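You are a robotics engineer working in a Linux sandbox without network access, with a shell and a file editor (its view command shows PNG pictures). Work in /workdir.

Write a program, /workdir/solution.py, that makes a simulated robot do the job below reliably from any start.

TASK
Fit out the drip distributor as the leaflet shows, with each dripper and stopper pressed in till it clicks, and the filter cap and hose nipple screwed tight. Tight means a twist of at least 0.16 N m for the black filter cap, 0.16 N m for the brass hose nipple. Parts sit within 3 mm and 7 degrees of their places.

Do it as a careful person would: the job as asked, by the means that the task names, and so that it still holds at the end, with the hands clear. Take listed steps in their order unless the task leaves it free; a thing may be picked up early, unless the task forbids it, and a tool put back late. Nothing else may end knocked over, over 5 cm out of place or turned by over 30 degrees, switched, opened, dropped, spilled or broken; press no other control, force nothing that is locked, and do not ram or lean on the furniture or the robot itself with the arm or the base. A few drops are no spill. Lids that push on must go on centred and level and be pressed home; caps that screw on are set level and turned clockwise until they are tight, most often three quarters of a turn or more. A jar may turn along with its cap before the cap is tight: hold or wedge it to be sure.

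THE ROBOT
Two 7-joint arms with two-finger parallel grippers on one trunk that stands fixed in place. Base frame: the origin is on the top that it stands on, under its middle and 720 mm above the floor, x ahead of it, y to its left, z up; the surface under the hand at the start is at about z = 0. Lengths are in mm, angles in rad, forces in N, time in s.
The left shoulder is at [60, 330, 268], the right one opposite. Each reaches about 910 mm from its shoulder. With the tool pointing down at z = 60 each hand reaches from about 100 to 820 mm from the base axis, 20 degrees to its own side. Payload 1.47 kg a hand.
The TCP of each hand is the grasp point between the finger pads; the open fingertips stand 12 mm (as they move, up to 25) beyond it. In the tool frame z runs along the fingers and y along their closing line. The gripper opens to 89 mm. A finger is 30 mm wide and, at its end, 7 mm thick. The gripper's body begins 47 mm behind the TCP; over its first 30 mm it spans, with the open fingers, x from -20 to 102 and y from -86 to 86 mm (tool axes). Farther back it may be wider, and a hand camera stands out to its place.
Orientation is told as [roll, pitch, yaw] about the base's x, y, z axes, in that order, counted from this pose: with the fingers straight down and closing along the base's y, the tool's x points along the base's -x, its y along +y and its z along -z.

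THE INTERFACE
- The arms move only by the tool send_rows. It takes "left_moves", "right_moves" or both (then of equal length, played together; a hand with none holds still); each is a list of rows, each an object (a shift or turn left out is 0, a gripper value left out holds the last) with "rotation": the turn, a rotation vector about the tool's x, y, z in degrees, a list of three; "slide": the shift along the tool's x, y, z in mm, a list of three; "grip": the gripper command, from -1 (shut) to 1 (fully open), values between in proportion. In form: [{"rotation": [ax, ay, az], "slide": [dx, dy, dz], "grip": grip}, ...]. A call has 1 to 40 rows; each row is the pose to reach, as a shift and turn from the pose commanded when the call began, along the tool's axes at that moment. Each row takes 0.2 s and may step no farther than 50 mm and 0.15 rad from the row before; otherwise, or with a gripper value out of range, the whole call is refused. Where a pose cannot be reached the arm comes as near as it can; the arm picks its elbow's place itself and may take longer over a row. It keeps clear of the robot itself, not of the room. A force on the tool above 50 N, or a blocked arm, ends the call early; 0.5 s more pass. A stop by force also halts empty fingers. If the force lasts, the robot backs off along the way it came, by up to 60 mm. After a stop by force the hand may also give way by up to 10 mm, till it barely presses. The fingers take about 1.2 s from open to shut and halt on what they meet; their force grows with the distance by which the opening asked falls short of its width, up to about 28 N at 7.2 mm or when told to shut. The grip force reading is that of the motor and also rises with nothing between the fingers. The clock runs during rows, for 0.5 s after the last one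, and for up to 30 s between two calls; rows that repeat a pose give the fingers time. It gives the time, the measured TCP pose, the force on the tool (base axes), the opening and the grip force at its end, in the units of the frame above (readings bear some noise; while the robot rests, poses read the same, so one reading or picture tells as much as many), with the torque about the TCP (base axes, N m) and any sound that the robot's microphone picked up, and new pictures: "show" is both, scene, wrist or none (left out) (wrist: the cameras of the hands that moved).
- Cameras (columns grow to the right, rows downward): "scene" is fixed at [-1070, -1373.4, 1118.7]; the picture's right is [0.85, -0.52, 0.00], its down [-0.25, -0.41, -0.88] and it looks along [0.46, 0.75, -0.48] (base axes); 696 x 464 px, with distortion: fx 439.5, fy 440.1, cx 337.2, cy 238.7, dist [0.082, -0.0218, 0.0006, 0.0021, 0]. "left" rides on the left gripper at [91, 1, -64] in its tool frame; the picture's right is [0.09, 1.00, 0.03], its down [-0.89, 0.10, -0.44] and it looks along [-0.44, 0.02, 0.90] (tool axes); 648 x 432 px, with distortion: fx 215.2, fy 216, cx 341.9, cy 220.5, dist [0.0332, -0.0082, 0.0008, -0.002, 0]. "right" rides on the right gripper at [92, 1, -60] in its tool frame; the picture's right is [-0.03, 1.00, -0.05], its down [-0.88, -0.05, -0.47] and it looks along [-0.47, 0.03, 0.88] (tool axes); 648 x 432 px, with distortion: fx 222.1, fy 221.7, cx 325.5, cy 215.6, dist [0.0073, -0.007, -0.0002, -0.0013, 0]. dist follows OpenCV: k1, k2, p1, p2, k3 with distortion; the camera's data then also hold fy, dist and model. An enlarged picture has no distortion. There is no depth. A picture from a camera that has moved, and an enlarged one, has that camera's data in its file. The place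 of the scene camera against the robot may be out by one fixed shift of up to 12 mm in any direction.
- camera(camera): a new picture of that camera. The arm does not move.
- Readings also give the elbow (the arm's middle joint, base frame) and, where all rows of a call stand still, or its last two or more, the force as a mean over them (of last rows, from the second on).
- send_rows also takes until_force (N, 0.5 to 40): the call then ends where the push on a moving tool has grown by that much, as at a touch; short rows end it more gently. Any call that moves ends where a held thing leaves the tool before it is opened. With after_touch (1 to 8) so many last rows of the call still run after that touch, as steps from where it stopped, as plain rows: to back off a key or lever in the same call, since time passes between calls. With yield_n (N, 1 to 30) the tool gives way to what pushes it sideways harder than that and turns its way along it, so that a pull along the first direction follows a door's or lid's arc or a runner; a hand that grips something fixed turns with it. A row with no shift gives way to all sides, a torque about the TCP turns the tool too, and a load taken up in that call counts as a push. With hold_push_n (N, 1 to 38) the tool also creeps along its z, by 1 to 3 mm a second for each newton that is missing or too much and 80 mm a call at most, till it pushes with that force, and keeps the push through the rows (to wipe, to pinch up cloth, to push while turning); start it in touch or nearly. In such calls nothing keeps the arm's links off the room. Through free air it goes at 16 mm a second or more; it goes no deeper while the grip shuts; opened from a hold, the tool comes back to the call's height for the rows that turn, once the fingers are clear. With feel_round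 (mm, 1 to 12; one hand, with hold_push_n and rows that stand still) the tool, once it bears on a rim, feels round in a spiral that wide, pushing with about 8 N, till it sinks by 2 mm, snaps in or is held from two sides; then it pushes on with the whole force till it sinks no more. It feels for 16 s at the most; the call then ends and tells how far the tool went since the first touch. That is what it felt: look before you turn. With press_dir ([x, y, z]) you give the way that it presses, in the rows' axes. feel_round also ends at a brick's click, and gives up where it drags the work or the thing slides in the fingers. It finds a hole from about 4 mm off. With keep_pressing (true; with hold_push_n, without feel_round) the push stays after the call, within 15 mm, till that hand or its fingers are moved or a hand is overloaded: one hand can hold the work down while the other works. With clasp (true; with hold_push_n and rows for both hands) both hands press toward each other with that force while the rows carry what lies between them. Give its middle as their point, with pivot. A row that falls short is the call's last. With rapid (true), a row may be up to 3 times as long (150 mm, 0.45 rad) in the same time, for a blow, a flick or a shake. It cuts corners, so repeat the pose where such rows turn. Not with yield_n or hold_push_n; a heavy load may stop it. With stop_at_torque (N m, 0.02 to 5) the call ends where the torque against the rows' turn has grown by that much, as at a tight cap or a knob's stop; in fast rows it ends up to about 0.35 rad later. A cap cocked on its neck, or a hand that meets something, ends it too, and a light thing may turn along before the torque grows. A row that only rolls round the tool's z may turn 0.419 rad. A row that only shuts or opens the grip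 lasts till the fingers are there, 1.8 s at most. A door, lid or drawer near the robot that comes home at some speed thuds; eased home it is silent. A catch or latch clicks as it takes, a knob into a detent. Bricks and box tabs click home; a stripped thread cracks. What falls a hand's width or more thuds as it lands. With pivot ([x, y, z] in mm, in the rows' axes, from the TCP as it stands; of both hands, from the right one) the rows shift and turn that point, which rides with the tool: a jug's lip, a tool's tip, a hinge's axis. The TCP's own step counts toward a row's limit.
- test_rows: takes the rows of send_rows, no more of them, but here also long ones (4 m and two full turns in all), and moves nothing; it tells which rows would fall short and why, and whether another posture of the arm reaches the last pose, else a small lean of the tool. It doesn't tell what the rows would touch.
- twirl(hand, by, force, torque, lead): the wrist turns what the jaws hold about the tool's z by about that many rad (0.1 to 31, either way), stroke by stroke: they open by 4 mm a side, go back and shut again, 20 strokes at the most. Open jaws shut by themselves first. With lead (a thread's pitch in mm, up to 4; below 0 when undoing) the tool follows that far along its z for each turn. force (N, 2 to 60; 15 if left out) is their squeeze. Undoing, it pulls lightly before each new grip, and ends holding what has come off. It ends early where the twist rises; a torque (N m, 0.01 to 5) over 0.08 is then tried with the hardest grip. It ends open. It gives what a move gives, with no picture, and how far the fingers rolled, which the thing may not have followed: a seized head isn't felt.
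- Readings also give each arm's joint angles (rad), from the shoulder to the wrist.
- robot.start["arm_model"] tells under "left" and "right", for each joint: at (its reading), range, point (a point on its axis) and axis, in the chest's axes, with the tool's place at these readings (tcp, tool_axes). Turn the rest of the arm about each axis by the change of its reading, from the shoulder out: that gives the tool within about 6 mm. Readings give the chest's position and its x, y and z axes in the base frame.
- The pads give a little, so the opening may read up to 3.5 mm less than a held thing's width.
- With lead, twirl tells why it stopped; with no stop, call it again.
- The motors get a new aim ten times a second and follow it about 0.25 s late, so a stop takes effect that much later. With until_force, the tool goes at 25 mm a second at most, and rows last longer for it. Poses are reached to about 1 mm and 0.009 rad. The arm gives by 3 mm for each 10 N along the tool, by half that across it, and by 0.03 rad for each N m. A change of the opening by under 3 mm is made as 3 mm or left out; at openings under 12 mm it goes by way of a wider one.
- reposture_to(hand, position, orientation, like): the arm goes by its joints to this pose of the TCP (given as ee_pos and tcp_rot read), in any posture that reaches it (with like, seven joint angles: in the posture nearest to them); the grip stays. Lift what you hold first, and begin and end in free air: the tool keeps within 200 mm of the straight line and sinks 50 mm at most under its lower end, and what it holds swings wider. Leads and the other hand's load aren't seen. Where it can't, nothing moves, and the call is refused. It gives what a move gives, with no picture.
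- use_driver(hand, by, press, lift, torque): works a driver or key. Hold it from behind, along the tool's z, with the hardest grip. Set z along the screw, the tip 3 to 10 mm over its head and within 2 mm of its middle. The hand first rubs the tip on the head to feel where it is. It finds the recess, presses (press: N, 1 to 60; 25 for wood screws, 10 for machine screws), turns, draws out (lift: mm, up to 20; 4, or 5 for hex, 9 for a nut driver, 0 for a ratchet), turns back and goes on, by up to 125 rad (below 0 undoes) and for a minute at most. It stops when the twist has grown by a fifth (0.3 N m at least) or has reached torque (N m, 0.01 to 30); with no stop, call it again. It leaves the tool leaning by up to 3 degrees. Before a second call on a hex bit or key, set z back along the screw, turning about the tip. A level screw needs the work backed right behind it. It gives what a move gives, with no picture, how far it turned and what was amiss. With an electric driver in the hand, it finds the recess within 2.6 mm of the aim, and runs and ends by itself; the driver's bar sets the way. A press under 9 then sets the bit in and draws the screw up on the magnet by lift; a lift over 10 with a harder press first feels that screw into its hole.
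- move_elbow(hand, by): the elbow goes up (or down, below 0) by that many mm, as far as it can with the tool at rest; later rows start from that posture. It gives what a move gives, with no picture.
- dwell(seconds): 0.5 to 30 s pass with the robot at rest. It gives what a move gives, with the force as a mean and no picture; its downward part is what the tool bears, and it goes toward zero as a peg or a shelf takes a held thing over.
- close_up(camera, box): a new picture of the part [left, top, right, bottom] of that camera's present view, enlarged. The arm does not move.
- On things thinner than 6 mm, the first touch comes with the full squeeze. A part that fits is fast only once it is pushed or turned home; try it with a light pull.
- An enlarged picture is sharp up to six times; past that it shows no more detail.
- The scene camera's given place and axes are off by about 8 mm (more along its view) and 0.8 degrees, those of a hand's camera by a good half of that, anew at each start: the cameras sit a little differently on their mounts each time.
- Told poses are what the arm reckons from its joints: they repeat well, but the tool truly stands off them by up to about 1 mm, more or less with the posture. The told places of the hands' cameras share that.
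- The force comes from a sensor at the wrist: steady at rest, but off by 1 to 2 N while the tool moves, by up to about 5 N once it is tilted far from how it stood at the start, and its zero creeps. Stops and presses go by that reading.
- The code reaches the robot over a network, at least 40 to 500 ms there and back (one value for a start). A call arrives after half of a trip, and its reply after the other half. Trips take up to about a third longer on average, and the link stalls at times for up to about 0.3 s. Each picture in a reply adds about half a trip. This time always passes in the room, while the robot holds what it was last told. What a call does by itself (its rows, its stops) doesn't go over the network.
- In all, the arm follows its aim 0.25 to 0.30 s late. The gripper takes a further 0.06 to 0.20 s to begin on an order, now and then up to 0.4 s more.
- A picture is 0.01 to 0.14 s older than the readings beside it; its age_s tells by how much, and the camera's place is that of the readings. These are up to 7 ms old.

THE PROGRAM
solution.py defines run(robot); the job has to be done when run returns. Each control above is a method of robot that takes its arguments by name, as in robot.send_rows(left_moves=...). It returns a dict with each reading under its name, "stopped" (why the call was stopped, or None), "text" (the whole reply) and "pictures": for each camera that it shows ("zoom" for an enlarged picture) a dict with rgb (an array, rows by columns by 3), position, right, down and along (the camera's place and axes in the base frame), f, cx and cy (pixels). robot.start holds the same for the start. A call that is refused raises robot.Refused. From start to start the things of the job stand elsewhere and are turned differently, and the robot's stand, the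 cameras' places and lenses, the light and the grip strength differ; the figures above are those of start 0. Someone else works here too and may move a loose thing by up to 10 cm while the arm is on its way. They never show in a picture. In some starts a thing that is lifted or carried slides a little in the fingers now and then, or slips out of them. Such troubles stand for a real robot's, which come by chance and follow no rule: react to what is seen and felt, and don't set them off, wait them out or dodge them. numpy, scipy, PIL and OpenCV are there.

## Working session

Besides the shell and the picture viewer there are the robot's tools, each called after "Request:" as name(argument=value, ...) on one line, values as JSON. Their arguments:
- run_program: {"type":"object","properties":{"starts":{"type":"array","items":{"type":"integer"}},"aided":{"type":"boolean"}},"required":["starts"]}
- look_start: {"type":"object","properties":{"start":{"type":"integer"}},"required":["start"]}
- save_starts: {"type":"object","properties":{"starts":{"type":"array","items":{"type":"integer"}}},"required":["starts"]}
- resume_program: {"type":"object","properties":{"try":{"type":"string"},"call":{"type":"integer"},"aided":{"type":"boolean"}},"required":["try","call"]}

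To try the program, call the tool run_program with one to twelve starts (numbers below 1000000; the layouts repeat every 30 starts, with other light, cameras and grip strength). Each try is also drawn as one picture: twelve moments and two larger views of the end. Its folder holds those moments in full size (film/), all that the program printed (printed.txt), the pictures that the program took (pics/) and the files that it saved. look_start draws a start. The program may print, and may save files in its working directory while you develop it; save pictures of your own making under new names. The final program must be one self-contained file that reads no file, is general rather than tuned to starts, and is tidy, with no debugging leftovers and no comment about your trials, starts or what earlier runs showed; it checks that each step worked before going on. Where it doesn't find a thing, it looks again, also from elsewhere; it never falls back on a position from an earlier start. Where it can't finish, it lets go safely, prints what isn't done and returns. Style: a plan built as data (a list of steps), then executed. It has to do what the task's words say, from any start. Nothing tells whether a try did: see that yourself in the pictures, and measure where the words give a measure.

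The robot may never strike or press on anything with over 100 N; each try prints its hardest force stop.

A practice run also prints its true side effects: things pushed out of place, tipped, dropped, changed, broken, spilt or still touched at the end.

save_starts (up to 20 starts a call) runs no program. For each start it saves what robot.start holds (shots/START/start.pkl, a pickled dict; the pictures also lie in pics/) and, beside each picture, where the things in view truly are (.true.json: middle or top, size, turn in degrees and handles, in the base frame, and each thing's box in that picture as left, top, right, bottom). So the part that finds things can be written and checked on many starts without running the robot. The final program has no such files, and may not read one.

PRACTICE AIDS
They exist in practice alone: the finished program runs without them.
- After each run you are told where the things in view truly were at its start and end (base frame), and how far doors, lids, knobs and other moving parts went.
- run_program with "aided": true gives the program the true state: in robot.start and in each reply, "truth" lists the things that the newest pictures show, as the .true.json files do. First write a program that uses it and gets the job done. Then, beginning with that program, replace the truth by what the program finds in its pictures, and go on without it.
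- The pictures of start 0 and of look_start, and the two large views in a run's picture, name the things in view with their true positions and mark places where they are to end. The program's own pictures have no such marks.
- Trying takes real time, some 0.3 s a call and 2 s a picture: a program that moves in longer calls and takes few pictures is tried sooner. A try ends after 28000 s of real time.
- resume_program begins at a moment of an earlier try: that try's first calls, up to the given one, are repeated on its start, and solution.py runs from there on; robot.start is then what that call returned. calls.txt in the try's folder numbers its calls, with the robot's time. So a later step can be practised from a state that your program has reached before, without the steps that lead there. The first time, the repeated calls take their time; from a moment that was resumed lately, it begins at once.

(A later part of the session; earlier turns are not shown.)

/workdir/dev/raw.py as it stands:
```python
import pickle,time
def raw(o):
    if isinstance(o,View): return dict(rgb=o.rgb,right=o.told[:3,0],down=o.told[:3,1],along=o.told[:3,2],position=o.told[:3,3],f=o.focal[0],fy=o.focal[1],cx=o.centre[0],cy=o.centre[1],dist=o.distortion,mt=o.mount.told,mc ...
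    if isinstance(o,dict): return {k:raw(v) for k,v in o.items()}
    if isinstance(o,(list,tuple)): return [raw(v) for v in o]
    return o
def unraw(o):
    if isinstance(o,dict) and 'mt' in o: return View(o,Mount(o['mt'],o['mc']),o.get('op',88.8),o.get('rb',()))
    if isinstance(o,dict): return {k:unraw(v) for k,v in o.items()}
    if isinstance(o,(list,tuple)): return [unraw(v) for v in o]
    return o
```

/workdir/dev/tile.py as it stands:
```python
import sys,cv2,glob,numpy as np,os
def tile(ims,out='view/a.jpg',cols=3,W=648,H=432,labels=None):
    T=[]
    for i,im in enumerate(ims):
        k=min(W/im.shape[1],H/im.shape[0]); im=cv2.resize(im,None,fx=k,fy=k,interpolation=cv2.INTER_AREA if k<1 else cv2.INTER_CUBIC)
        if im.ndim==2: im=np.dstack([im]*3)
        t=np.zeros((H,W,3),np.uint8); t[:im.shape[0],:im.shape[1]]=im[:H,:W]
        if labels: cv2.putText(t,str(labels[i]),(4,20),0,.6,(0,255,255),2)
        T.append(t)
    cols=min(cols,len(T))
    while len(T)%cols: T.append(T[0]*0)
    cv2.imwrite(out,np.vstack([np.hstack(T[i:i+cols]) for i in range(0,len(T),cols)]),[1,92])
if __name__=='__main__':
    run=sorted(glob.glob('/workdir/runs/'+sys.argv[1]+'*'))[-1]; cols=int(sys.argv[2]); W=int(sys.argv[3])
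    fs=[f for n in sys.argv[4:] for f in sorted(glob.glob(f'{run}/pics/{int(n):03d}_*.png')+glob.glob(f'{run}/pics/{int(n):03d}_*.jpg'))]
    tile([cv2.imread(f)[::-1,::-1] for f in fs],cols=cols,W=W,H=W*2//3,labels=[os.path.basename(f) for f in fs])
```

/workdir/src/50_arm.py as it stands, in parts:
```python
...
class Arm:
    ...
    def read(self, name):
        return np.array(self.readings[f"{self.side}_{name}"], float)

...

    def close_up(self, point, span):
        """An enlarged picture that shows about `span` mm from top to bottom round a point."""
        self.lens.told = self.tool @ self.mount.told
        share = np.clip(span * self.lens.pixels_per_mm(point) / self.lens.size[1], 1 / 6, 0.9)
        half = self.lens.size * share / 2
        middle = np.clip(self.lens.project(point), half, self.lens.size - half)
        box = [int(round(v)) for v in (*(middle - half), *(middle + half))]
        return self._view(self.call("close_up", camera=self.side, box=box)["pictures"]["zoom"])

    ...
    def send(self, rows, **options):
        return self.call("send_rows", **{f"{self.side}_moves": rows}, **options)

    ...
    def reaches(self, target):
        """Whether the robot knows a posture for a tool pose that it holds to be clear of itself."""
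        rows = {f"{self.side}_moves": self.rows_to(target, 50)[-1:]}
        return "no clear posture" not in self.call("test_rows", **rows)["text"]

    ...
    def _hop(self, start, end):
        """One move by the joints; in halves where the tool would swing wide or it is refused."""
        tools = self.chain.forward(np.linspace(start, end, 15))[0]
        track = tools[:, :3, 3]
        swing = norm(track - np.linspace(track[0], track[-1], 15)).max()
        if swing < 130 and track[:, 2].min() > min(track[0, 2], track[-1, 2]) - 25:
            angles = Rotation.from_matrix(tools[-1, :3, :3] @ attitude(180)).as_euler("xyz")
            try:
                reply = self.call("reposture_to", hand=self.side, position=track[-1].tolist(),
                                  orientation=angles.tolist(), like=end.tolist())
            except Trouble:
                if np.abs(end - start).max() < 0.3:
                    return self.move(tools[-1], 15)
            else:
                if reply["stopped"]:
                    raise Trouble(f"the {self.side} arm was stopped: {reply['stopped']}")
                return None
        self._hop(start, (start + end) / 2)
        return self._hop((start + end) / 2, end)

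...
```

Request:
run_program(starts=[194,195,196,197,198,199,200,201,202,203])

```text
start 194: the program ran to its end; ended at 2369 s after 1489 calls; force stops 0; side effects: none; picture: runs/050_start194/film.png
truly, at the start (base frame, mm): mesh filter middle [428.0, 64.0, 24.0], turned -53.0 degrees; red dripper middle [438.0, -390.0, 7.0], turned -131.0 degrees; green dripper middle [247.0, -360.0, 7.0], turned -162.0 degrees; white stopper middle [162.0, -478.0, 5.0], turned -120.0 degrees; red dripper middle [246.0, -531.0, 7.0], turned -95.0 degrees; blue dripper middle [66.0, -417.0, 7.0], turned 22.0 degrees; white stopper middle [95.0, -500.0, 5.0], turned -118.0 degrees; red dripper middle [314.0, -362.0, 7.0], turned 10.0 degrees; blue dripper middle [340.0, -554.0, 7.0], turned -162.0 degrees; black filter cap middle [145.0, 37.0, 16.0], turned 165.0 degrees; brass hose nipple middle [152.0, -187.0, 9.0], turned -150.0 degrees; drip distributor leaflet middle [579.0, -148.0, 124.0], turned -90.0 degrees; black piston nut middle [243.0, -686.0, 5.0], turned -43.0 degrees; steel hoop middle [408.0, 202.0, 4.0], turned -67.0 degrees; brass spreader middle [168.0, -564.0, 8.0], turned -65.0 degrees; pressing plate middle [242.0, 184.0, 43.0], turned -54.0 degrees
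truly, at the end (base frame, mm): red dripper middle [269.0, -168.0, 56.0], turned -79.0 degrees; green dripper middle [247.0, -360.0, 7.0], turned -162.0 degrees; white stopper middle [162.0, -478.0, 5.0], turned -120.0 degrees; red dripper middle [220.0, -259.0, 56.0], turned 40.0 degrees; white stopper middle [95.0, -500.0, 5.0], turned -118.0 degrees; red dripper middle [264.0, -307.0, 56.0], turned 78.0 degrees; blue dripper middle [223.0, -167.0, 56.0], turned 138.0 degrees; black filter cap middle [264.0, -105.0, 66.0], turned -78.0 degrees; brass hose nipple middle [219.0, -70.0, 56.0], turned -144.0 degrees; berry press pan middle [284.0, 470.0, 89.0], turned -92.0 degrees
Stopped: no loose blue dripper was found. Not done: blue dripper at the front port 4, green dripper at the back port 2, white stopper at the front port 2, white stopper at the back port 3.

start 195: the program ran to its end; ended at 905 s after 809 calls; force stops 0; side effects: none; picture: runs/050_start195/film.png
truly, at the start (base frame, mm): mesh filter middle [268.0, -98.0, 22.0], turned -115.0 degrees; red dripper middle [225.0, -641.0, 4.0], turned -29.0 degrees; green dripper middle [31.0, -536.0, 5.0], turned -99.0 degrees; white stopper middle [305.0, -675.0, 2.0], turned -47.0 degrees; red dripper middle [123.0, -653.0, 5.0], turned -63.0 degrees; blue dripper middle [123.0, -518.0, 5.0], turned 61.0 degrees; white stopper middle [381.0, -644.0, 3.0], turned -157.0 degrees; red dripper middle [378.0, -699.0, 6.0], turned 142.0 degrees; blue dripper middle [413.0, -507.0, 6.0], turned -163.0 degrees; brass hose nipple middle [434.0, -324.0, 7.0], turned -87.0 degrees; steel hoop middle [427.0, 42.0, 2.0], turned -55.0 degrees; brass spreader middle [208.0, -745.0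, 4.0], turned -117.0 degrees; pressing plate middle [225.0, 66.0, 41.0], turned -104.0 degrees; drip distributor leaflet middle [600.0, -280.0, 136.0], turned -85.0 degrees; red valve disc middle [301.0, -730.0, -1.0], turned -90.0 degrees; red yoke middle [326.0, 166.0, 2.0], turned 2.0 degrees
truly, at the end (base frame, mm): mesh filter middle [268.0, -98.0, 22.0], turned -115.0 degrees; red dripper middle [225.0, -641.0, 4.0], turned -29.0 degrees; green dripper middle [31.0, -536.0, 5.0], turned -99.0 degrees; white stopper middle [305.0, -675.0, 2.0], turned -47.0 degrees; red dripper middle [123.0, -653.0, 5.0], turned -63.0 degrees; blue dripper middle [123.0, -518.0, 5.0], turned 61.0 degrees; white stopper middle [381.0, -644.0, 3.0], turned -157.0 degrees; red dripper middle [378.0, -699.0, 6.0], turned 142.0 degrees; blue dripper middle [413.0, -507.0, 6.0], turned -163.0 degrees; black filter cap middle [49.0, -237.0, 14.0], turned -143.0 degrees; brass hose nipple middle [223.0, -217.0, 62.0], turned -176.0 degrees
Stopped: no loose hose nipple was found. Not done: hose nipple at the inlet, mesh filter at the well, filter cap at the well, red dripper at the back port 1, red dripper at the front port 3, red dripper at the back port 4, blue dripper at the front port 1, blue dripper at the front port 4, green dripper at the back port 2, white stopper at the front port 2, white stopper at the back port 3.

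start 196: the program ran to its end; ended at 2040 s after 1413 calls; force stops 0; side effects: none; picture: runs/050_start196/film.png
truly, at the start (base frame, mm): mesh filter middle [82.0, 736.0, 19.0], turned 106.0 degrees; red dripper middle [442.0, 221.0, 1.0], turned 178.0 degrees; green dripper middle [2.0, 203.0, 1.0], turned 103.0 degrees; red dripper middle [169.0, 128.0, 1.0], turned 96.0 degrees; blue dripper middle [379.0, 267.0, 1.0], turned -13.0 degrees; white stopper middle [271.0, 100.0, -1.0], turned 93.0 degrees; red dripper middle [210.0, 263.0, 8.0], turned 48.0 degrees; blue dripper middle [380.0, 200.0, 1.0], turned -24.0 degrees; black filter cap middle [326.0, 477.0, 11.0], turned 93.0 degrees; brass hose nipple middle [367.0, 337.0, 3.0], turned 114.0 degrees; pump piston leaflet middle [532.0, -7.0, 126.0], turned -86.0 degrees; drip distributor leaflet middle [551.0, 503.0, 126.0], turned -99.0 degrees; black piston nut middle [391.0, -17.0, -2.0], turned -91.0 degrees; red valve disc middle [303.0, 20.0, -4.0], turned -61.0 degrees; new leather middle [367.0, -227.0, -3.0], turned -122.0 degrees; brass spreader middle [197.0, 56.0, 1.0], turned -97.0 degrees
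truly, at the end (base frame, mm): red dripper middle [256.0, 466.0, 53.0], turned -94.0 degrees; green dripper middle [260.0, 418.0, 53.0], turned 3.0 degrees; white stopper middle [264.0, 369.0, 48.0], turned 144.0 degrees; red dripper middle [215.0, 365.0, 53.0], turned -64.0 degrees; blue dripper middle [218.0, 316.0, 53.0], turned -94.0 degrees; white stopper middle [211.0, 414.0, 48.0], turned 11.0 degrees; red dripper middle [267.0, 320.0, 53.0], turned 139.0 degrees; blue dripper middle [207.0, 463.0, 53.0], turned 177.0 degrees; black filter cap middle [242.0, 533.0, 64.0], turned -1.0 degrees; brass hose nipple middle [191.0, 564.0, 53.0], turned -142.0 degrees
The drip distributor is fitted out.

start 197: the program ran to its end; ended at 1644 s after 1097 calls; force stops 0; side effects: none; picture: runs/050_start197/film.png
truly, at the start (base frame, mm): mesh filter middle [156.0, -198.0, 24.0], turned 77.0 degrees; red dripper middle [334.0, -445.0, 8.0], turned -26.0 degrees; green dripper middle [56.0, -500.0, 8.0], turned -151.0 degrees; white stopper middle [303.0, -582.0, 6.0], turned 46.0 degrees; red dripper middle [418.0, -603.0, 8.0], turned 127.0 degrees; blue dripper middle [406.0, -417.0, 8.0], turned -138.0 degrees; white stopper middle [451.0, -462.0, 6.0], turned 126.0 degrees; red dripper middle [213.0, -443.0, 8.0], turned 66.0 degrees; blue dripper middle [175.0, -516.0, 8.0], turned 88.0 degrees; black filter cap middle [406.0, -224.0, 16.0], turned 174.0 degrees; brass hose nipple middle [73.0, -108.0, 10.0], turned 144.0 degrees; brass spreader middle [244.0, -676.0, 9.0], turned -117.0 degrees; steel hoop middle [372.0, 71.0, 7.0], turned -129.0 degrees; drip distributor leaflet middle [630.0, -194.0, 139.0], turned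 -90.0 degrees; split leather middle [291.0, -911.0, 5.0], turned -60.0 degrees; pressing plate middle [229.0, 174.0, 49.0], turned -114.0 degrees
truly, at the end (base frame, mm): red dripper middle [323.0, -373.0, 53.0], turned 95.0 degrees; green dripper middle [314.0, -288.0, 53.0], turned 17.0 degrees; white stopper middle [272.0, -292.0, 49.0], turned 28.0 degrees; red dripper middle [310.0, -246.0, 53.0], turned 9.0 degrees; blue dripper middle [267.0, -250.0, 53.0], turned 110.0 degrees; white stopper middle [318.0, -330.0, 49.0], turned -28.0 degrees; red dripper middle [276.0, -335.0, 53.0], turned 44.0 degrees; blue dripper middle [280.0, -377.0, 53.0], turned -1.0 degrees; black filter cap middle [296.0, -188.0, 63.0], turned -56.0 degrees; brass hose nipple middle [251.0, -162.0, 53.0], turned 175.0 degrees; berry press pan middle [238.0, 390.0, 89.0], turned -84.0 degrees; berry press leaflet middle [576.0, 425.0, 139.0], turned -84.0 degrees
The drip distributor is fitted out.

start 198: the program ran to its end; ended at 2060 s after 1366 calls; force stops 0; side effects: none; picture: runs/050_start198/film.png
truly, at the start (base frame, mm): red dripper middle [204.0, 237.0, 4.0], turned -105.0 degrees; green dripper middle [218.0, 95.0, 4.0], turned 15.0 degrees; white stopper middle [156.0, 39.0, 3.0], turned -93.0 degrees; red dripper middle [392.0, 212.0, 4.0], turned -55.0 degrees; blue dripper middle [93.0, 236.0, 4.0], turned -113.0 degrees; white stopper middle [512.0, 186.0, 2.0], turned 89.0 degrees; red dripper middle [85.0, 143.0, 6.0], turned 46.0 degrees; blue dripper middle [130.0, 175.0, 7.0], turned -79.0 degrees; black filter cap middle [407.0, 463.0, 14.0], turned 164.0 degrees; brass hose nipple middle [351.0, 502.0, 7.0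], turned -175.0 degrees; pump piston leaflet middle [517.0, -52.0, 121.0], turned -89.0 degrees; drip distributor leaflet middle [581.0, 465.0, 121.0], turned -80.0 degrees; red valve disc middle [329.0, -17.0, -1.0], turned -79.0 degrees; black piston nut middle [290.0, -75.0, 1.0], turned -68.0 degrees; brass spreader middle [208.0, 13.0, 4.0], turned -58.0 degrees; new leather middle [351.0, -148.0, 0.0], turned -106.0 degrees
truly, at the end (base frame, mm): red dripper middle [223.0, 340.0, 56.0], turned -121.0 degrees; green dripper middle [271.0, 389.0, 56.0], turned 3.0 degrees; white stopper middle [223.0, 388.0, 51.0], turned 15.0 degrees; red dripper middle [270.0, 437.0, 56.0], turned -57.0 degrees; blue dripper middle [224.0, 292.0, 56.0], turned -63.0 degrees; white stopper middle [272.0, 341.0, 51.0], turned -32.0 degrees; red dripper middle [272.0, 293.0, 56.0], turned 109.0 degrees; blue dripper middle [222.0, 437.0, 56.0], turned 165.0 degrees; black filter cap middle [261.0, 503.0, 67.0], turned -173.0 degrees; brass hose nipple middle [212.0, 537.0, 56.0], turned -37.0 degrees; wire guard middle [499.0, -394.0, 45.0], turned -179.0 degrees
The drip distributor is fitted out.

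start 199: the program ran to its end; ended at 1698 s after 1066 calls; force stops 0; side effects: none; picture: runs/050_start199/film.png
truly, at the start (base frame, mm): mesh filter middle [317.0, 698.0, 25.0], turned -49.0 degrees; red dripper middle [495.0, 221.0, 8.0], turned 149.0 degrees; green dripper middle [287.0, 287.0, 8.0], turned 148.0 degrees; white stopper middle [410.0, 114.0, 6.0], turned 130.0 degrees; red dripper middle [333.0, 287.0, 8.0], turned -45.0 degrees; blue dripper middle [249.0, 165.0, 8.0], turned -124.0 degrees; white stopper middle [429.0, 271.0, 6.0], turned 21.0 degrees; red dripper middle [414.0, 185.0, 8.0], turned -84.0 degrees; blue dripper middle [133.0, 169.0, 8.0], turned -94.0 degrees; black filter cap middle [143.0, 520.0, 17.0], turned -117.0 degrees; brass hose nipple middle [469.0, 453.0, 10.0], turned 59.0 degrees; pump piston leaflet middle [529.0, -24.0, 121.0], turned -93.0 degrees; black piston nut middle [377.0, -57.0, 5.0], turned -106.0 degrees; red valve disc middle [350.0, 64.0, 3.0], turned -68.0 degrees; new leather middle [352.0, -127.0, 4.0], turned -139.0 degrees; brass spreader middle [190.0, 59.0, 8.0], turned -68.0 degrees
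truly, at the end (base frame, mm): red dripper middle [317.0, 481.0, 56.0], turned -28.0 degrees; green dripper middle [314.0, 436.0, 56.0], turned -65.0 degrees; white stopper middle [312.0, 391.0, 51.0], turned -43.0 degrees; red dripper middle [266.0, 393.0, 56.0], turned 4.0 degrees; blue dripper middle [272.0, 483.0, 56.0], turned 118.0 degrees; white stopper middle [269.0, 438.0, 51.0], turned -93.0 degrees; red dripper middle [309.0, 345.0, 56.0], turned -63.0 degrees; blue dripper middle [264.0, 348.0, 56.0], turned -86.0 degrees; black filter cap middle [313.0, 543.0, 66.0], turned 58.0 degrees; brass hose nipple middle [269.0, 578.0, 56.0], turned -49.0 degrees; wire guard middle [485.0, -364.0, 49.0], turned 177.0 degrees
The drip distributor is fitted out.

start 200: the program ran to its end; ended at 2011 s after 1096 calls; force stops 0; side effects: none; picture: runs/050_start200/film.png
truly, at the start (base frame, mm): mesh filter middle [441.0, 348.0, 17.0], turned -49.0 degrees; red dripper middle [426.0, 96.0, 1.0], turned 136.0 degrees; green dripper middle [379.0, -3.0, 1.0], turned -74.0 degrees; red dripper middle [370.0, -59.0, 1.0], turned -17.0 degrees; white stopper middle [224.0, 25.0, -1.0], turned 147.0 degrees; blue dripper middle [359.0, 145.0, 1.0], turned 16.0 degrees; black filter cap middle [395.0, 430.0, 9.0], turned -150.0 degrees; brass hose nipple middle [467.0, 446.0, 3.0], turned 60.0 degrees; pump piston leaflet middle [500.0, -168.0, 128.0], turned -94.0 degrees; red valve disc middle [334.0, -114.0, -3.0], turned -93.0 degrees; drip distributor leaflet middle [654.0, 277.0, 128.0], turned -97.0 degrees
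truly, at the end (base frame, mm): red dripper middle [296.0, 340.0, 46.0], turned -41.0 degrees; green dripper middle [292.0, 297.0, 46.0], turned -31.0 degrees; white stopper middle [289.0, 254.0, 42.0], turned -29.0 degrees; red dripper middle [286.0, 212.0, 46.0], turned -177.0 degrees; blue dripper middle [243.0, 215.0, 46.0], turned -139.0 degrees; white stopper middle [250.0, 301.0, 42.0], turned 13.0 degrees; red dripper middle [246.0, 258.0, 46.0], turned -62.0 degrees; blue dripper middle [253.0, 343.0, 46.0], turned -86.0 degrees; black filter cap middle [293.0, 399.0, 56.0], turned 144.0 degrees; brass hose nipple middle [252.0, 433.0, 46.0], turned -71.0 degrees; short wall middle [452.0, -479.0, 43.0], turned 176.0 degrees; wire guard middle [450.0, -507.0, 43.0], turned 176.0 degrees
The drip distributor is fitted out.

start 201: the program ran to its end; ended at 2015 s after 1133 calls; force stops 0; side effects: none; picture: runs/050_start201/film.png
truly, at the start (base frame, mm): red dripper middle [69.0, -460.0, 1.0], turned 47.0 degrees; green dripper middle [302.0, -549.0, 1.0], turned 149.0 degrees; white stopper middle [416.0, -454.0, -1.0], turned 161.0 degrees; red dripper middle [365.0, -526.0, 1.0], turned 155.0 degrees; blue dripper middle [247.0, -423.0, 3.0], turned 29.0 degrees; white stopper middle [379.0, -406.0, -1.0], turned -114.0 degrees; red dripper middle [377.0, -602.0, 1.0], turned -28.0 degrees; blue dripper middle [44.0, -570.0, 1.0], turned 101.0 degrees; black filter cap middle [336.0, -98.0, 10.0], turned 93.0 degrees; brass hose nipple middle [189.0, -50.0, 3.0], turned -4.0 degrees; drip distributor leaflet middle [554.0, -215.0, 130.0], turned -83.0 degrees; brass spreader middle [161.0, -622.0, 0.0], turned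 -138.0 degrees; black piston nut middle [276.0, -740.0, -2.0], turned -93.0 degrees; red valve disc middle [262.0, -668.0, -5.0], turned -56.0 degrees; steel hoop middle [371.0, 144.0, -2.0], turned -46.0 degrees; pressing plate middle [220.0, 114.0, 41.0], turned -119.0 degrees
truly, at the end (base frame, mm): mesh filter middle [239.0, -160.0, 48.0], turned 157.0 degrees; red dripper middle [250.0, -225.0, 52.0], turned -33.0 degrees; green dripper middle [252.0, -273.0, 52.0], turned -88.0 degrees; white stopper middle [204.0, -275.0, 47.0], turned -12.0 degrees; red dripper middle [207.0, -323.0, 52.0], turned -34.0 degrees; blue dripper middle [202.0, -227.0, 52.0], turned 149.0 degrees; white stopper middle [255.0, -321.0, 47.0], turned -139.0 degrees; red dripper middle [257.0, -369.0, 52.0], turned 60.0 degrees; blue dripper middle [209.0, -371.0, 52.0], turned -74.0 degrees; black filter cap middle [239.0, -159.0, 63.0], turned -78.0 degrees; brass hose nipple middle [189.0, -127.0, 52.0], turned -77.0 degrees; berry press leaflet middle [549.0, 427.0, 130.0], turned -87.0 degrees; berry press pan middle [210.0, 411.0, 83.0], turned -87.0 degrees
The drip distributor is fitted out.

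start 202: the program ran to its end; ended at 1680 s after 1022 calls; force stops 0; side effects: none; picture: runs/050_start202/film.png
truly, at the start (base frame, mm): mesh filter middle [449.0, 624.0, 17.0], turned 7.0 degrees; red dripper middle [320.0, 75.0, 0.0], turned 96.0 degrees; green dripper middle [209.0, 79.0, 0.0], turned 69.0 degrees; white stopper middle [125.0, 223.0, -1.0], turned 108.0 degrees; blue dripper middle [414.0, 230.0, 1.0], turned 146.0 degrees; white stopper middle [147.0, 153.0, -1.0], turned 171.0 degrees; red dripper middle [276.0, 63.0, 1.0], turned 37.0 degrees; blue dripper middle [502.0, 183.0, 1.0], turned -16.0 degrees; brass hose nipple middle [375.0, 455.0, 3.0], turned 144.0 degrees; drip distributor leaflet middle [641.0, 460.0, 122.0], turned -84.0 degrees; pump piston leaflet middle [525.0, -69.0, 122.0], turned -89.0 degrees; black piston nut middle [363.0, -62.0, -2.0], turned -112.0 degrees; red valve disc middle [259.0, -7.0, -4.0], turned -63.0 degrees; brass spreader middle [197.0, -11.0, 0.0], turned -65.0 degrees; steel hoop middle [416.0, 793.0, -2.0], turned -87.0 degrees
truly, at the end (base frame, mm): red dripper middle [231.0, 327.0, 48.0], turned -63.0 degrees; green dripper middle [275.0, 372.0, 48.0], turned -41.0 degrees; white stopper middle [276.0, 328.0, 43.0], turned -44.0 degrees; red dripper middle [274.0, 417.0, 48.0], turned -71.0 degrees; blue dripper middle [232.0, 282.0, 48.0], turned -51.0 degrees; white stopper middle [230.0, 372.0, 43.0], turned 11.0 degrees; red dripper middle [276.0, 283.0, 48.0], turned -84.0 degrees; blue dripper middle [229.0, 416.0, 48.0], turned -147.0 degrees; black filter cap middle [265.0, 478.0, 58.0], turned 103.0 degrees; brass hose nipple middle [219.0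, 509.0, 48.0], turned -8.0 degrees
The drip distributor is fitted out.

start 203: the program ran to its end; ended at 1607 s after 1033 calls; force stops 0; side effects: none; picture: runs/050_start203/film.png
truly, at the start (base frame, mm): mesh filter middle [245.0, -108.0, 23.0], turned 122.0 degrees; red dripper middle [150.0, -679.0, 7.0], turned 104.0 degrees; green dripper middle [19.0, -550.0, 7.0], turned -108.0 degrees; white stopper middle [342.0, -623.0, 5.0], turned -43.0 degrees; red dripper middle [395.0, -565.0, 7.0], turned -32.0 degrees; blue dripper middle [332.0, -699.0, 7.0], turned 52.0 degrees; white stopper middle [92.0, -584.0, 5.0], turned 123.0 degrees; red dripper middle [253.0, -708.0, 7.0], turned -72.0 degrees; blue dripper middle [118.0, -530.0, 7.0], turned -169.0 degrees; black filter cap middle [345.0, -384.0, 16.0], turned 173.0 degrees; brass hose nipple middle [281.0, -208.0, 10.0], turned -138.0 degrees; steel hoop middle [349.0, -1.0, 6.0], turned -39.0 degrees; drip distributor leaflet middle [568.0, -219.0, 131.0], turned -85.0 degrees; pressing plate middle [199.0, -3.0, 47.0], turned -119.0 degrees; brass spreader middle [197.0, -727.0, 7.0], turned -134.0 degrees; red yoke middle [265.0, 135.0, 5.0], turned -1.0 degrees
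truly, at the end (base frame, mm): mesh filter middle [233.0, -283.0, 50.0], turned -170.0 degrees; red dripper middle [237.0, -476.0, 54.0], turned 3.0 degrees; green dripper middle [239.0, -388.0, 54.0], turned -4.0 degrees; white stopper middle [195.0, -387.0, 49.0], turned -12.0 degrees; red dripper middle [239.0, -343.0, 54.0], turned -60.0 degrees; blue dripper middle [193.0, -475.0, 54.0], turned -85.0 degrees; white stopper middle [238.0, -432.0, 49.0], turned -30.0 degrees; red dripper middle [194.0, -431.0, 54.0], turned -45.0 degrees; blue dripper middle [195.0, -343.0, 54.0], turned -71.0 degrees; black filter cap middle [233.0, -283.0, 64.0], turned -147.0 degrees; brass hose nipple middle [189.0, -250.0, 54.0], turned 77.0 degrees
The drip distributor is fitted out.
```

```bash
cd /workdir; ls runs/050_start195/pics | grep png | tr '\n' ' ' | cut -c1-1500; echo; awk '{ if ($4!=p) {printf "%s[%s,%ds] ", $4,$1,$2}; p=$4}' runs/050_start195/calls.txt | sed 's/send_rows/S/g; s/reposture_to/R/g; s/close_up/Z/g; s/camera/C/g; s/dwell/D/g; s/test_rows/T/g' | cut -c1-3000
```

```text
000_left.png 000_right.png 000_scene.png 012_right.png 018_left.png 023_right.png 027_right.png 032_right.png 037_left.png 041_left.png 046_left.png 055_left.png 060_left.png 069_right.png 072_right.png 076_right.png 079_right.png 084_right.png 088_right.png 089_zoom.png 090_zoom.png 093_right.png 094_zoom.png 095_zoom.png 100_right.png 101_zoom.png 102_zoom.png 106_right.png 107_zoom.png 110_right.png 111_zoom.png 122_zoom.png 128_zoom.png 153_right.png 154_zoom.png 157_right.png 158_zoom.png 169_zoom.png 175_zoom.png 188_zoom.png 189_zoom.png 230_right.png 231_zoom.png 234_right.png 235_zoom.png 238_right.png 239_zoom.png 242_right.png 243_zoom.png 247_right.png 248_zoom.png 251_right.png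 252_zoom.png 255_right.png 256_zoom.png 259_right.png 260_zoom.png 263_right.png 264_zoom.png 268_right.png 269_zoom.png 273_right.png 274_zoom.png 277_right.png 278_zoom.png 281_right.png 282_zoom.png 286_right.png 287_zoom.png 290_right.png 291_zoom.png 294_right.png 295_zoom.png 298_right.png 299_zoom.png 302_right.png 303_zoom.png 306_right.png 307_zoom.png 311_right.png 312_zoom.png 318_left.png 322_left.png 327_right.png 330_right.png 333_right.png 336_right.png 339_right.png 343_right.png 344_zoom.png 347_right.png 348_zoom.png 351_right.png 352_zoom.png 355_right.png 356_zoom.png 360_right.png 361_zoom.png 365_right.png 366_zoom.png 369_right.png 370_zoom.png 373_right.png 374_zoom.png 377_right.png 378_zoom.png 381_right.png 382_zoom.png 385_right.png 386_zoom.png 389_right.png 39

S[1,1s] R[5,5s] D[9,11s] C[10,12s] R[11,14s] D[14,21s] C[15,21s] R[16,23s] D[18,26s] C[19,26s] R[20,30s] D[21,31s] C[22,31s] R[23,34s] D[25,38s] C[26,38s] R[27,40s] D[29,44s] C[30,44s] R[31,48s] D[32,49s] C[33,49s] R[34,52s] D[36,56s] C[37,56s] R[38,62s] D[43,71s] C[44,71s] R[45,72s] D[47,75s] C[48,75s] R[49,77s] D[54,87s] C[55,87s] R[56,88s] D[57,90s] C[58,90s] R[59,91s] D[60,92s] C[61,92s] R[62,94s] D[63,95s] C[64,95s] R[65,96s] D[67,99s] C[68,99s] R[69,111s] D[70,112s] C[71,112s] Z[72,112s] R[74,115s] D[75,116s] C[76,116s] Z[77,116s] R[79,119s] D[81,121s] C[82,121s] Z[83,121s] R[85,133s] D[86,134s] C[87,134s] Z[88,134s] R[89,136s] D[90,137s] C[91,137s] Z[92,137s] S[93,140s] T[94,140s] R[96,142s] S[100,149s] Z[101,149s] S[102,151s] Z[106,157s] T[107,158s] R[109,160s] S[117,171s] R[121,183s] S[122,185s] D[123,186s] C[124,186s] Z[125,186s] R[126,188s] D[127,189s] C[128,189s] Z[129,189s] S[130,191s] T[131,191s] R[133,193s] S[138,202s] Z[139,202s] S[140,203s] Z[144,209s] T[145,209s] R[147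,211s] S[153,221s] Z[154,222s] S[156,223s] D[163,247s] S[164,248s] T[168,252s] R[170,255s] S[172,258s] R[189,289s] S[190,291s] D[191,292s] C[192,292s] Z[193,292s] R[194,293s] D[195,294s] C[196,295s] Z[197,295s] R[198,299s] D[199,300s] C[200,300s] Z[201,300s] R[202,302s] D[203,303s] C[204,303s] Z[205,303s] R[206,307s] D[207,308s] C[208,308s] Z[209,308s] R[210,310s] D[211,311s] C[212,311s] Z[213,311s] R[214,313s] D[215,314s] C[216,314s] Z[217,314s] R[218,316s] D[219,317s] C[220,317s] Z[221,317s] R[222,319s] D[223,320s] C[224,320s] Z[225,321s] R[226,322s] D[227,323s] C[228,323s] Z[229,323s] R[230,327s] D[232,330s] C[233,330s] Z[234,330s] R[235,331s] D[236,332s] C[237,332s] Z[238,333s] R[239,336s] D[240,337s] C[241,337s] Z[242,337s] R[243,339s] D[244,341s] C[245,341s] Z[246,341s] R[247,343s] D[248,345s] C[249,345s] Z[250,345s] R[251,346s] D[252,347s] C[253,347s] Z[254,347s] R[255,350s] D[256,351s] C[257,351s] Z[258,352s] R[259,353s] D[260,354s] C[261,354s] Z[262,354s] R[263,357s] D[264,358s] C[265,358s] Z[266,359s] R[267,361s] D[268,362s] C[269,362s] Z[270,362s] R[271,364s] D[275,373s] C[276,373s] R[277,375s] D[279,377s] C[280,377s] R[281,380s] D[283,384s] C[284,384s] R[285,386s] D[286,387s] C[287,387s] R[288,389s] D[289,390s] C[290,390s] R[291,392s] D[292,394s] C[293,394s] R[294,396s] D[295,397s] C[296,397s] R[297,401s] D[298,402s] C[299,403s] Z[300,403s] R[301,404s] D[302,405s] C[303,405s] Z[304,405s] R[305,408s] D[306,409s] C[307,409s] Z[308,410s] R[309,413s] D[310,414s] C[311,414s] Z[312,414s] R[313,418s] D[315,421s] C[316,421s] Z[317,421s] R[318,423s] D[319,424s] C[320,424s] Z[321,424s] R[322,427s] D[323,428s] C[324,428s] Z[325,428s] R[326,429s] D[327,430s] C[328,431s] Z[329,431s] R[330,434s] D[331,435s] C[332,435s] Z[333,435s] R[334,437s] D[335,438s] C[336,439s] Z[337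,439s] R[338,441s] D[339,442s] C[340,442s] Z[341,442s] R[342,444s] D[343,445s] C[344,445s] Z[345,445s] R[346,448s] D[347,449s] C[348,449s] Z[349,450s] R[350,451s] D[351,452s] C[352,452s] Z[353,452s] 
```

View /workdir/runs/050_start195/film.png

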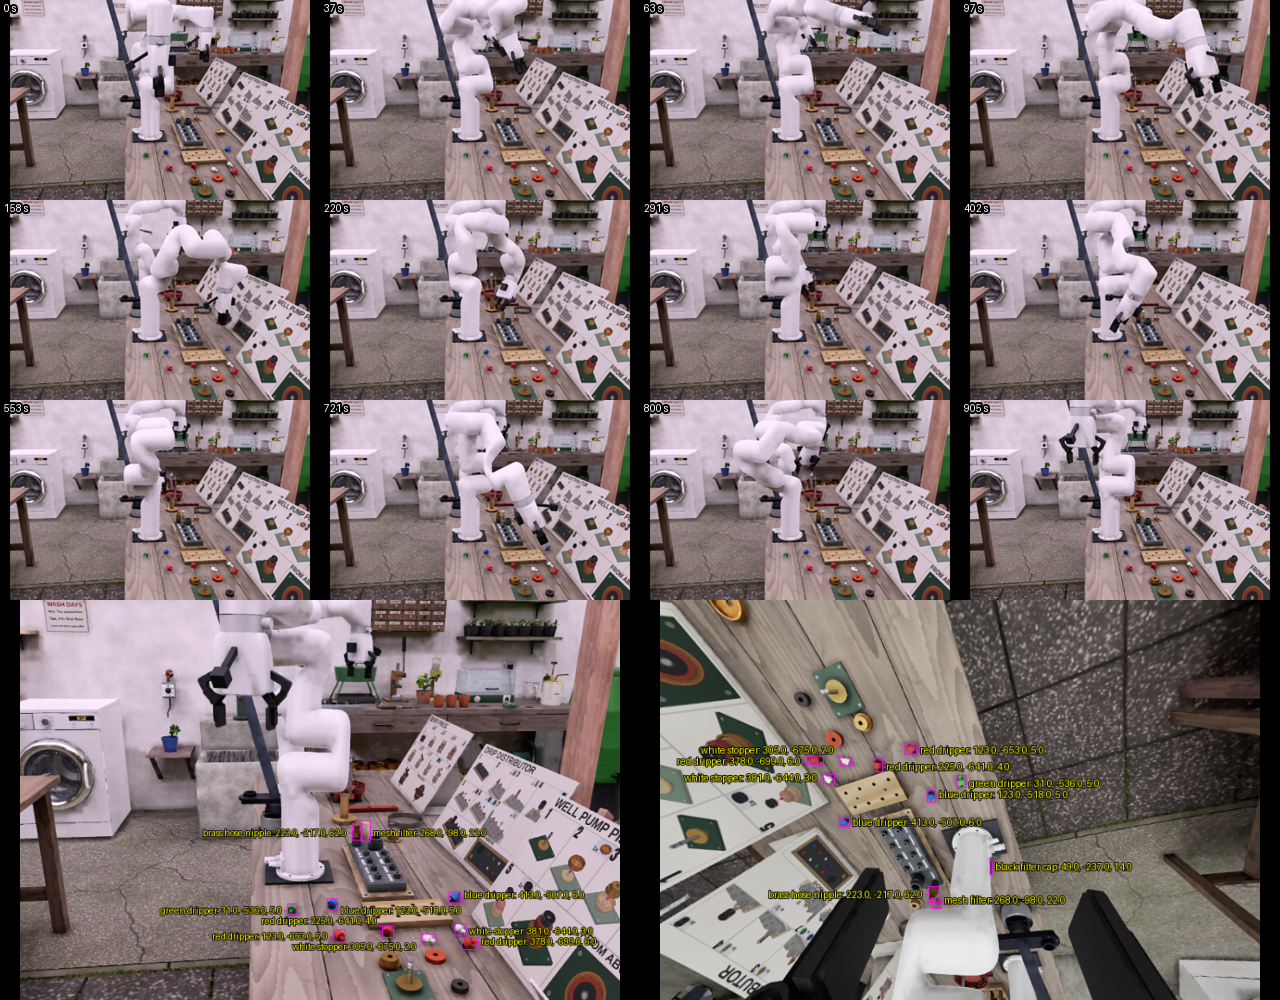

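```bash
cd /workdir && sed -n 153,194p runs/050_start195/calls.txt | tr '\n' ';'; ls runs/050_start195/film; python - <<'E'
import cv2,numpy as np,json
ims=[cv2.resize(cv2.imread(f'/workdir/runs/050_start195/pics/{n}.png'),(486,324)) for n in ('188_zoom','230_right','231_zoom','189_zoom','234_right','235_zoom')]
cv2.imwrite('/workdir/view/a.jpg',np.vstack([np.hstack(ims[:3]),np.hstack(ims[3:])]))
print(open('/workdir/runs/050_start195/pics/231_zoom.json').read()[:900])
E
cat dev/off.py
```

```text
153 221.9 s send_rows;154 222.0 s close_up;155 222.3 s close_up;156 223.2 s send_rows;157 224.6 s send_rows;158 225.4 s send_rows;159 226.3 s send_rows;160 227.1 s send_rows;161 228.6 s send_rows;162 246.0 s send_rows;163 247.1 s dwell;164 248.7 s send_rows;165 250.6 s send_rows;166 251.4 s send_rows;167 252.5 s send_rows;168 252.6 s test_rows;169 252.7 s test_rows;170 255.1 s reposture_to;171 257.4 s reposture_to;172 258.2 s send_rows;173 260.7 s send_rows;174 262.5 s send_rows;175 263.4 s send_rows;176 264.2 s send_rows;177 265.1 s send_rows;178 266.5 s send_rows;179 270.3 s send_rows;180 272.0 s send_rows;181 274.2 s send_rows;182 275.1 s send_rows;183 275.9 s send_rows;184 276.8 s send_rows;185 278.2 s send_rows;186 280.0 s send_rows;187 280.9 s send_rows;188 281.7 s send_rows;189 289.4 s reposture_to;190 291.1 s send_rows;191 292.2 s dwell;192 292.3 s camera;193 292.4 s close_up;194 293.8 s reposture_to;00_0s.png
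01_37s.png
02_63s.png
03_97s.png
04_158s.png
05_220s.png
06_291s.png
07_402s.png
08_553s.png
09_721s.png
10_800s.png
11_905s.png
{"position": [223.9, -218.3, 298.4], "right": [-0.4379, -0.8965, -0.0668], "down": [-0.8986, 0.4389, 0.0003], "along": [0.029, 0.0602, -0.9978], "f": 1267.8, "cx": 239.5, "cy": 211.6, "age_s": 0.025}
import sys,glob,pickle,time,os,types
sys.path.insert(0,'/workdir/dev')
_src=''.join(open(f).read() for f in sorted(glob.glob('/workdir/src/*.py')))
open(f'/tmp/sol_{os.getpid()}.py','w').write(_src)
S=types.ModuleType('sol'); sys.modules['sol']=S; exec(compile(_src,f'/tmp/sol_{os.getpid()}.py','exec'),S.__dict__)
globals().update({k:v for k,v in S.__dict__.items() if not k.startswith('__')})
from tile import tile
np.set_printoptions(precision=2,suppress=True,linewidth=170)
def surveys(): return sorted(glob.glob('/workdir/runs/*/survey.pkl'),key=sno)
def sno(f): return int(f.split('_start')[1].split('/')[0])
def load(f):
    if isinstance(f,int): f=[g for g in surveys() if sno(g)==f][-1]
    D=pickle.load(open(f,'rb')); st=D['start']; D['mount']={}; D['no']=sno(f)
    for s in('left','right'):
        m=Mount(); v=View(st['pictures'][s],m)
        m.told=np.linalg.inv(pose(Rotation.from_euler('xyz',st[s+'_tcp_rot']).as_matrix()@attitude(180),st[s+'_ee_pos']))@v.told
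        D['mount'][s]=m; D['wide'][s]=[View(p,m) for p in D['wide'][s]]; D['finger'][s]=[View(p,m) for p in D['finger'][s]]
    D['zoom']=[(t,View(p,D['mount'][s])) for s,t,p in D['zoom']]
    D['table']=np.median([t['centre'][2]-t['size'][2]/2 for t in D['truth'] if t.get('tilt')==0 and 'dripper' not in t['name'] and 'stopper' not in t['name']])
    return D
def draw(marks,verts=None,im=None,gam=1):
    im=(255*(marks.view.rgb[:,:,::-1]/255.)**gam).astype('uint8') if im is None else im
    for p in marks.pixels: cv2.circle(im,tuple(np.round(p).astype(int).tolist()),1,(0,0,255),-1)
    if verts is not None:
        for p in marks.pixels+marks.misfit(verts)[:,None]*marks.normals: cv2.circle(im,tuple(np.round(p).astype(int).tolist()),1,(0,255,0),-1)
    return im

def cal(f):
    D=load(f); c=f'/tmp/cal_{D["no"]}.pkl'
    if not os.path.exists(c):
        for s in('left','right'): calibrate(D['wide'][s])
        pickle.dump(({s:D['mount'][s].correction for s in('left','right')},table_height(D['wide']['left']+D['wide']['right'])),open(c,'wb'))
    C,D['z']=pickle.load(open(c,'rb'))
    for s in C: D['mount'][s].correction=C[s]
    ch=[Chain(D['start'],s) for s in('left','right')]
    for s in C:
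        for v,q in zip(D['wide'][s],D['post'][s]):
            b=[c.balls(np.array(p),hand_balls(88.8,[91,0,-62])) for c,p in zip(ch,q)]
            v.robot=np.vstack([MAST,ch[0].column,ch[1].column]+[x[0] for y in b for x in y[:2]]+[b[s=='left'][2][0]])
    D['views']=D['wide']['left']+D['wide']['right']
    return D
exec(open('/workdir/dev/raw.py').read())
def pk(pat,name): return unraw(pickle.load(open(sorted(glob.glob(f'/workdir/runs/{pat}/{name}.pkl'))[-1],'rb')))
def bgr(v,g=.7): return (255*(v.rgb[:,:,::-1]/255.)**g).astype('uint8')
def hmap(H): return cv2.applyColorMap((np.sqrt(np.clip(H,0,300)/300)*255).astype('uint8'),cv2.COLORMAP_TURBO)[::-1,::-1].copy()
def over(v,*bodies,im=None):
    im=bgr(v).copy() if im is None else im
    for b,c in zip(bodies,((0,255,0),(0,0,255),(255,0,255))):
        if b is not None:
            for p in b.outline(v).pixels: cv2.circle(im,tuple(np.round(p).astype(int).tolist()),1,c,-1)
    return im
KINDS={'red dripper':RED,'green dripper':GREEN,'blue dripper':BLUE,'white stopper':WHITE,'brass hose nipple':NIPPLE,'mesh filter':FILTER,'black filter cap':CAP}
def alls(): return sorted({sno(f):f for f in sorted(glob.glob('/workdir/runs/*/all.pkl'))})
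def room_of(n):
    D=pk(f'*t{n}','all'); R=Room(); R.table=D['z']; c=f'/tmp/carve{n}.npy'
    if not os.path.exists(c): np.save(c,carve_heights(D['views'],D['z']))
    R.carved=np.load(c)
    for y in(330,-330): R.solids+=[np.array([60,y,0])+p for p in (lathe((14, 65)), slab((-95, -50), (-42, 42), 55), slab((-86, 81), (-65.5, 65.5), 0))]
    for y in(330,-330): R.stands|=footprint(np.array([60,y,0])+np.vstack(STAND),MAP_STEP)
    R.add_solid(Body(HOUSING,*D['d'])); R.add_solid(Body(RACK,*D['r'])); return D,R
class FakeRobot:
    class Refused(Exception): pass
    def __init__(s,start): s.start=start
def bench_of(n,cls=None):
    D,R=room_of(n); B=(cls or Bench)(FakeRobot(D['start'])); B.room.__dict__.update(R.__dict__); B.views=D['views']; B.distributor=Body(BORES,*D['d'])
    for a,r,m in zip(B.arms,D['rest'],D['mc']): a.rest=r; a.mount.correction=m; a.readings[a.side+'_joint angles']=r
    return D,B
def bench_c(n):
    D=pickle.load(open(f'/workdir/cache/{n}.pkl','rb'))
    if 'start' not in D: D['start']=pk(f'*t{n}','all')['start']
    B=Bench(FakeRobot(D['start']))
    B.room.table,B.room.solids=D['z'],D['solids']; B.room.shunned=B.away_from_the_arms&(abs(B.room.grid[...,1]-D['d'][0][1,3])>KIT_STRETCH); B.room.set_heights(D['carved'].astype(np.float32)); B.distributor=Body(BORES,*D['d']); B.views=unraw(D['views'])
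    for a,r,m in zip(B.arms,D['rest'],D['mc']): a.rest=r; a.mount.correction=m; a.readings[a.side+'_joint angles']=r
    return D,B
def fit_upto(B,n):
    for st in PLAN[:n]:
        s=SEATS[st.seat]; g=Body(st.part.pieces,pose(position=B.distributor.point([s.x,s.y,s.top])),B.distributor.scale); B.room.add_solid(g); B.room.fitted=np.vstack([B.room.fitted,[*g.point(UP*7),st.part.waist[2]]])
def pics(run,B,t0,t1):
    import json; out=[]
    for l in open(f'/workdir/runs/{run}/calls.txt'):
        w=l.split()
        if len(w)>3 and w[0].isdigit() and t0<=float(w[1])<=t1:
            for f in glob.glob(f'/workdir/runs/{run}/pics/{int(w[0]):03d}_*.png'):
                j=json.load(open(f[:-3]+'json')); j['rgb']=cv2.imread(f)[:,:,::-1]; out.append((f,j))
    return out
```

View /workdir/view/a.jpg

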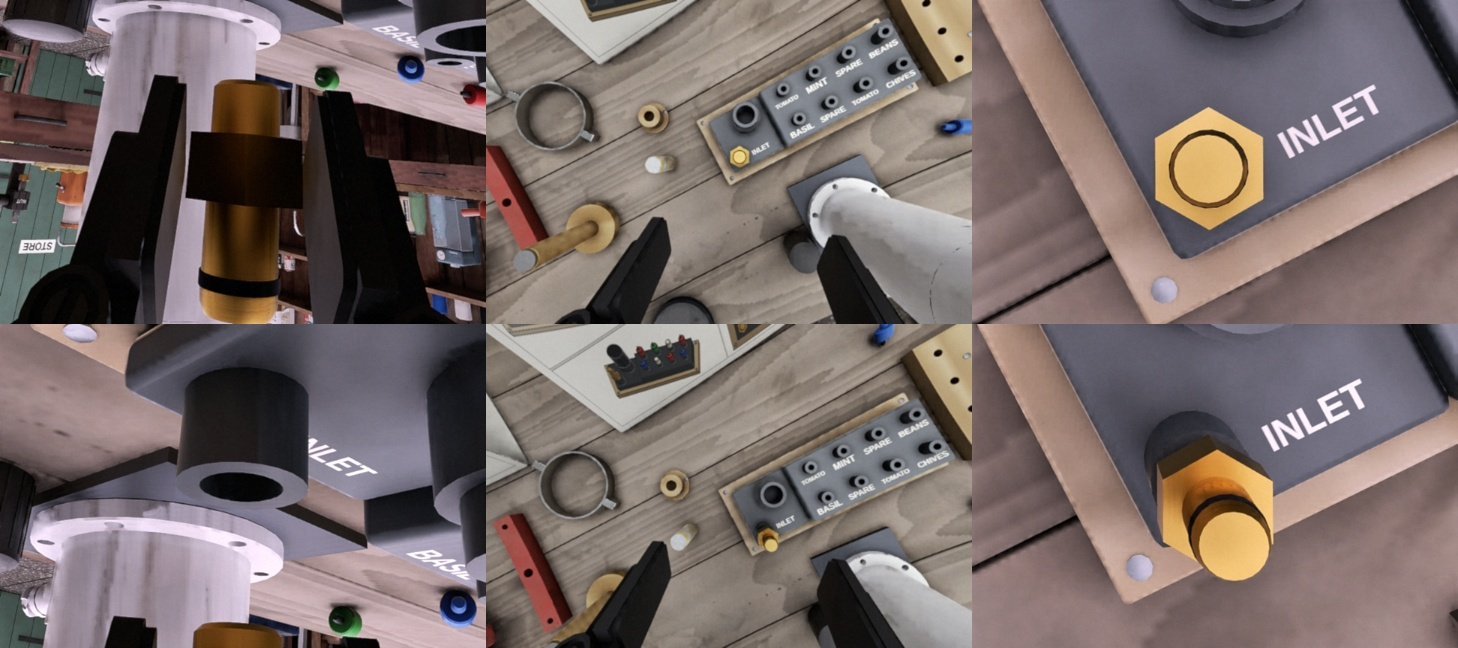

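```bash
cd /workdir && cat > dev/t30.py <<'E'
def brief(r): return ' | '.join(l for l in r['text'].split('\n') if not l.startswith(('left_','chest','clock','right_elbow','right_torque','right_grip','right_width')))[:900]
def run(robot):
    print(brief(robot.start))
    for s in (1,-1):
        r=robot.test_rows(right_moves=[{'rotation':[0,0,s*a]} for a in range(10,121,10)]); print(s,{k:v for k,v in r.items()})
    r=robot.test_rows(right_moves=[{'slide':[0,0,-a]} for a in range(10,61,10)]); print(r['text'])
    for i in range(2):
        r=robot.send_rows(right_moves=[{'slide':[0,0,-a]} for a in range(10,61,10)]); print(brief(r))
E
cp dev/t30.py solution.py; awk '{ if ($4!=p) {printf "%s[%s,%ds] ", $4,$1,$2}; p=$4}' runs/050_start194/calls.txt | sed 's/send_rows/S/g; s/reposture_to/R/g; s/close_up/Z/g; s/camera/C/g; s/dwell/D/g; s/test_rows/T/g' | tr ' ' '\n' | grep '^T' | tr '\n' ' '; ls runs/050_start194/pics | grep png | wc -l;  ls runs/050_start194/film
```

```text
T[91,165s] T[105,184s] T[127,217s] T[192,346s] T[212,379s] T[223,392s] T[244,432s] T[264,468s] T[275,482s] T[295,525s] T[349,635s] T[367,669s] T[379,686s] T[399,721s] T[411,740s] T[444,795s] T[457,816s] T[494,876s] T[504,889s] T[524,924s] T[536,942s] T[569,1015s] T[572,1018s] T[575,1021s] T[580,1026s] T[590,1042s] T[612,1079s] T[625,1099s] T[646,1143s] T[658,1163s] T[685,1203s] T[695,1221s] T[716,1257s] T[730,1280s] 400
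00_0s.png
01_53s.png
02_125s.png
03_213s.png
04_338s.png
05_517s.png
06_788s.png
07_978s.png
08_1203s.png
09_1484s.png
10_1929s.png
11_2369s.png
```

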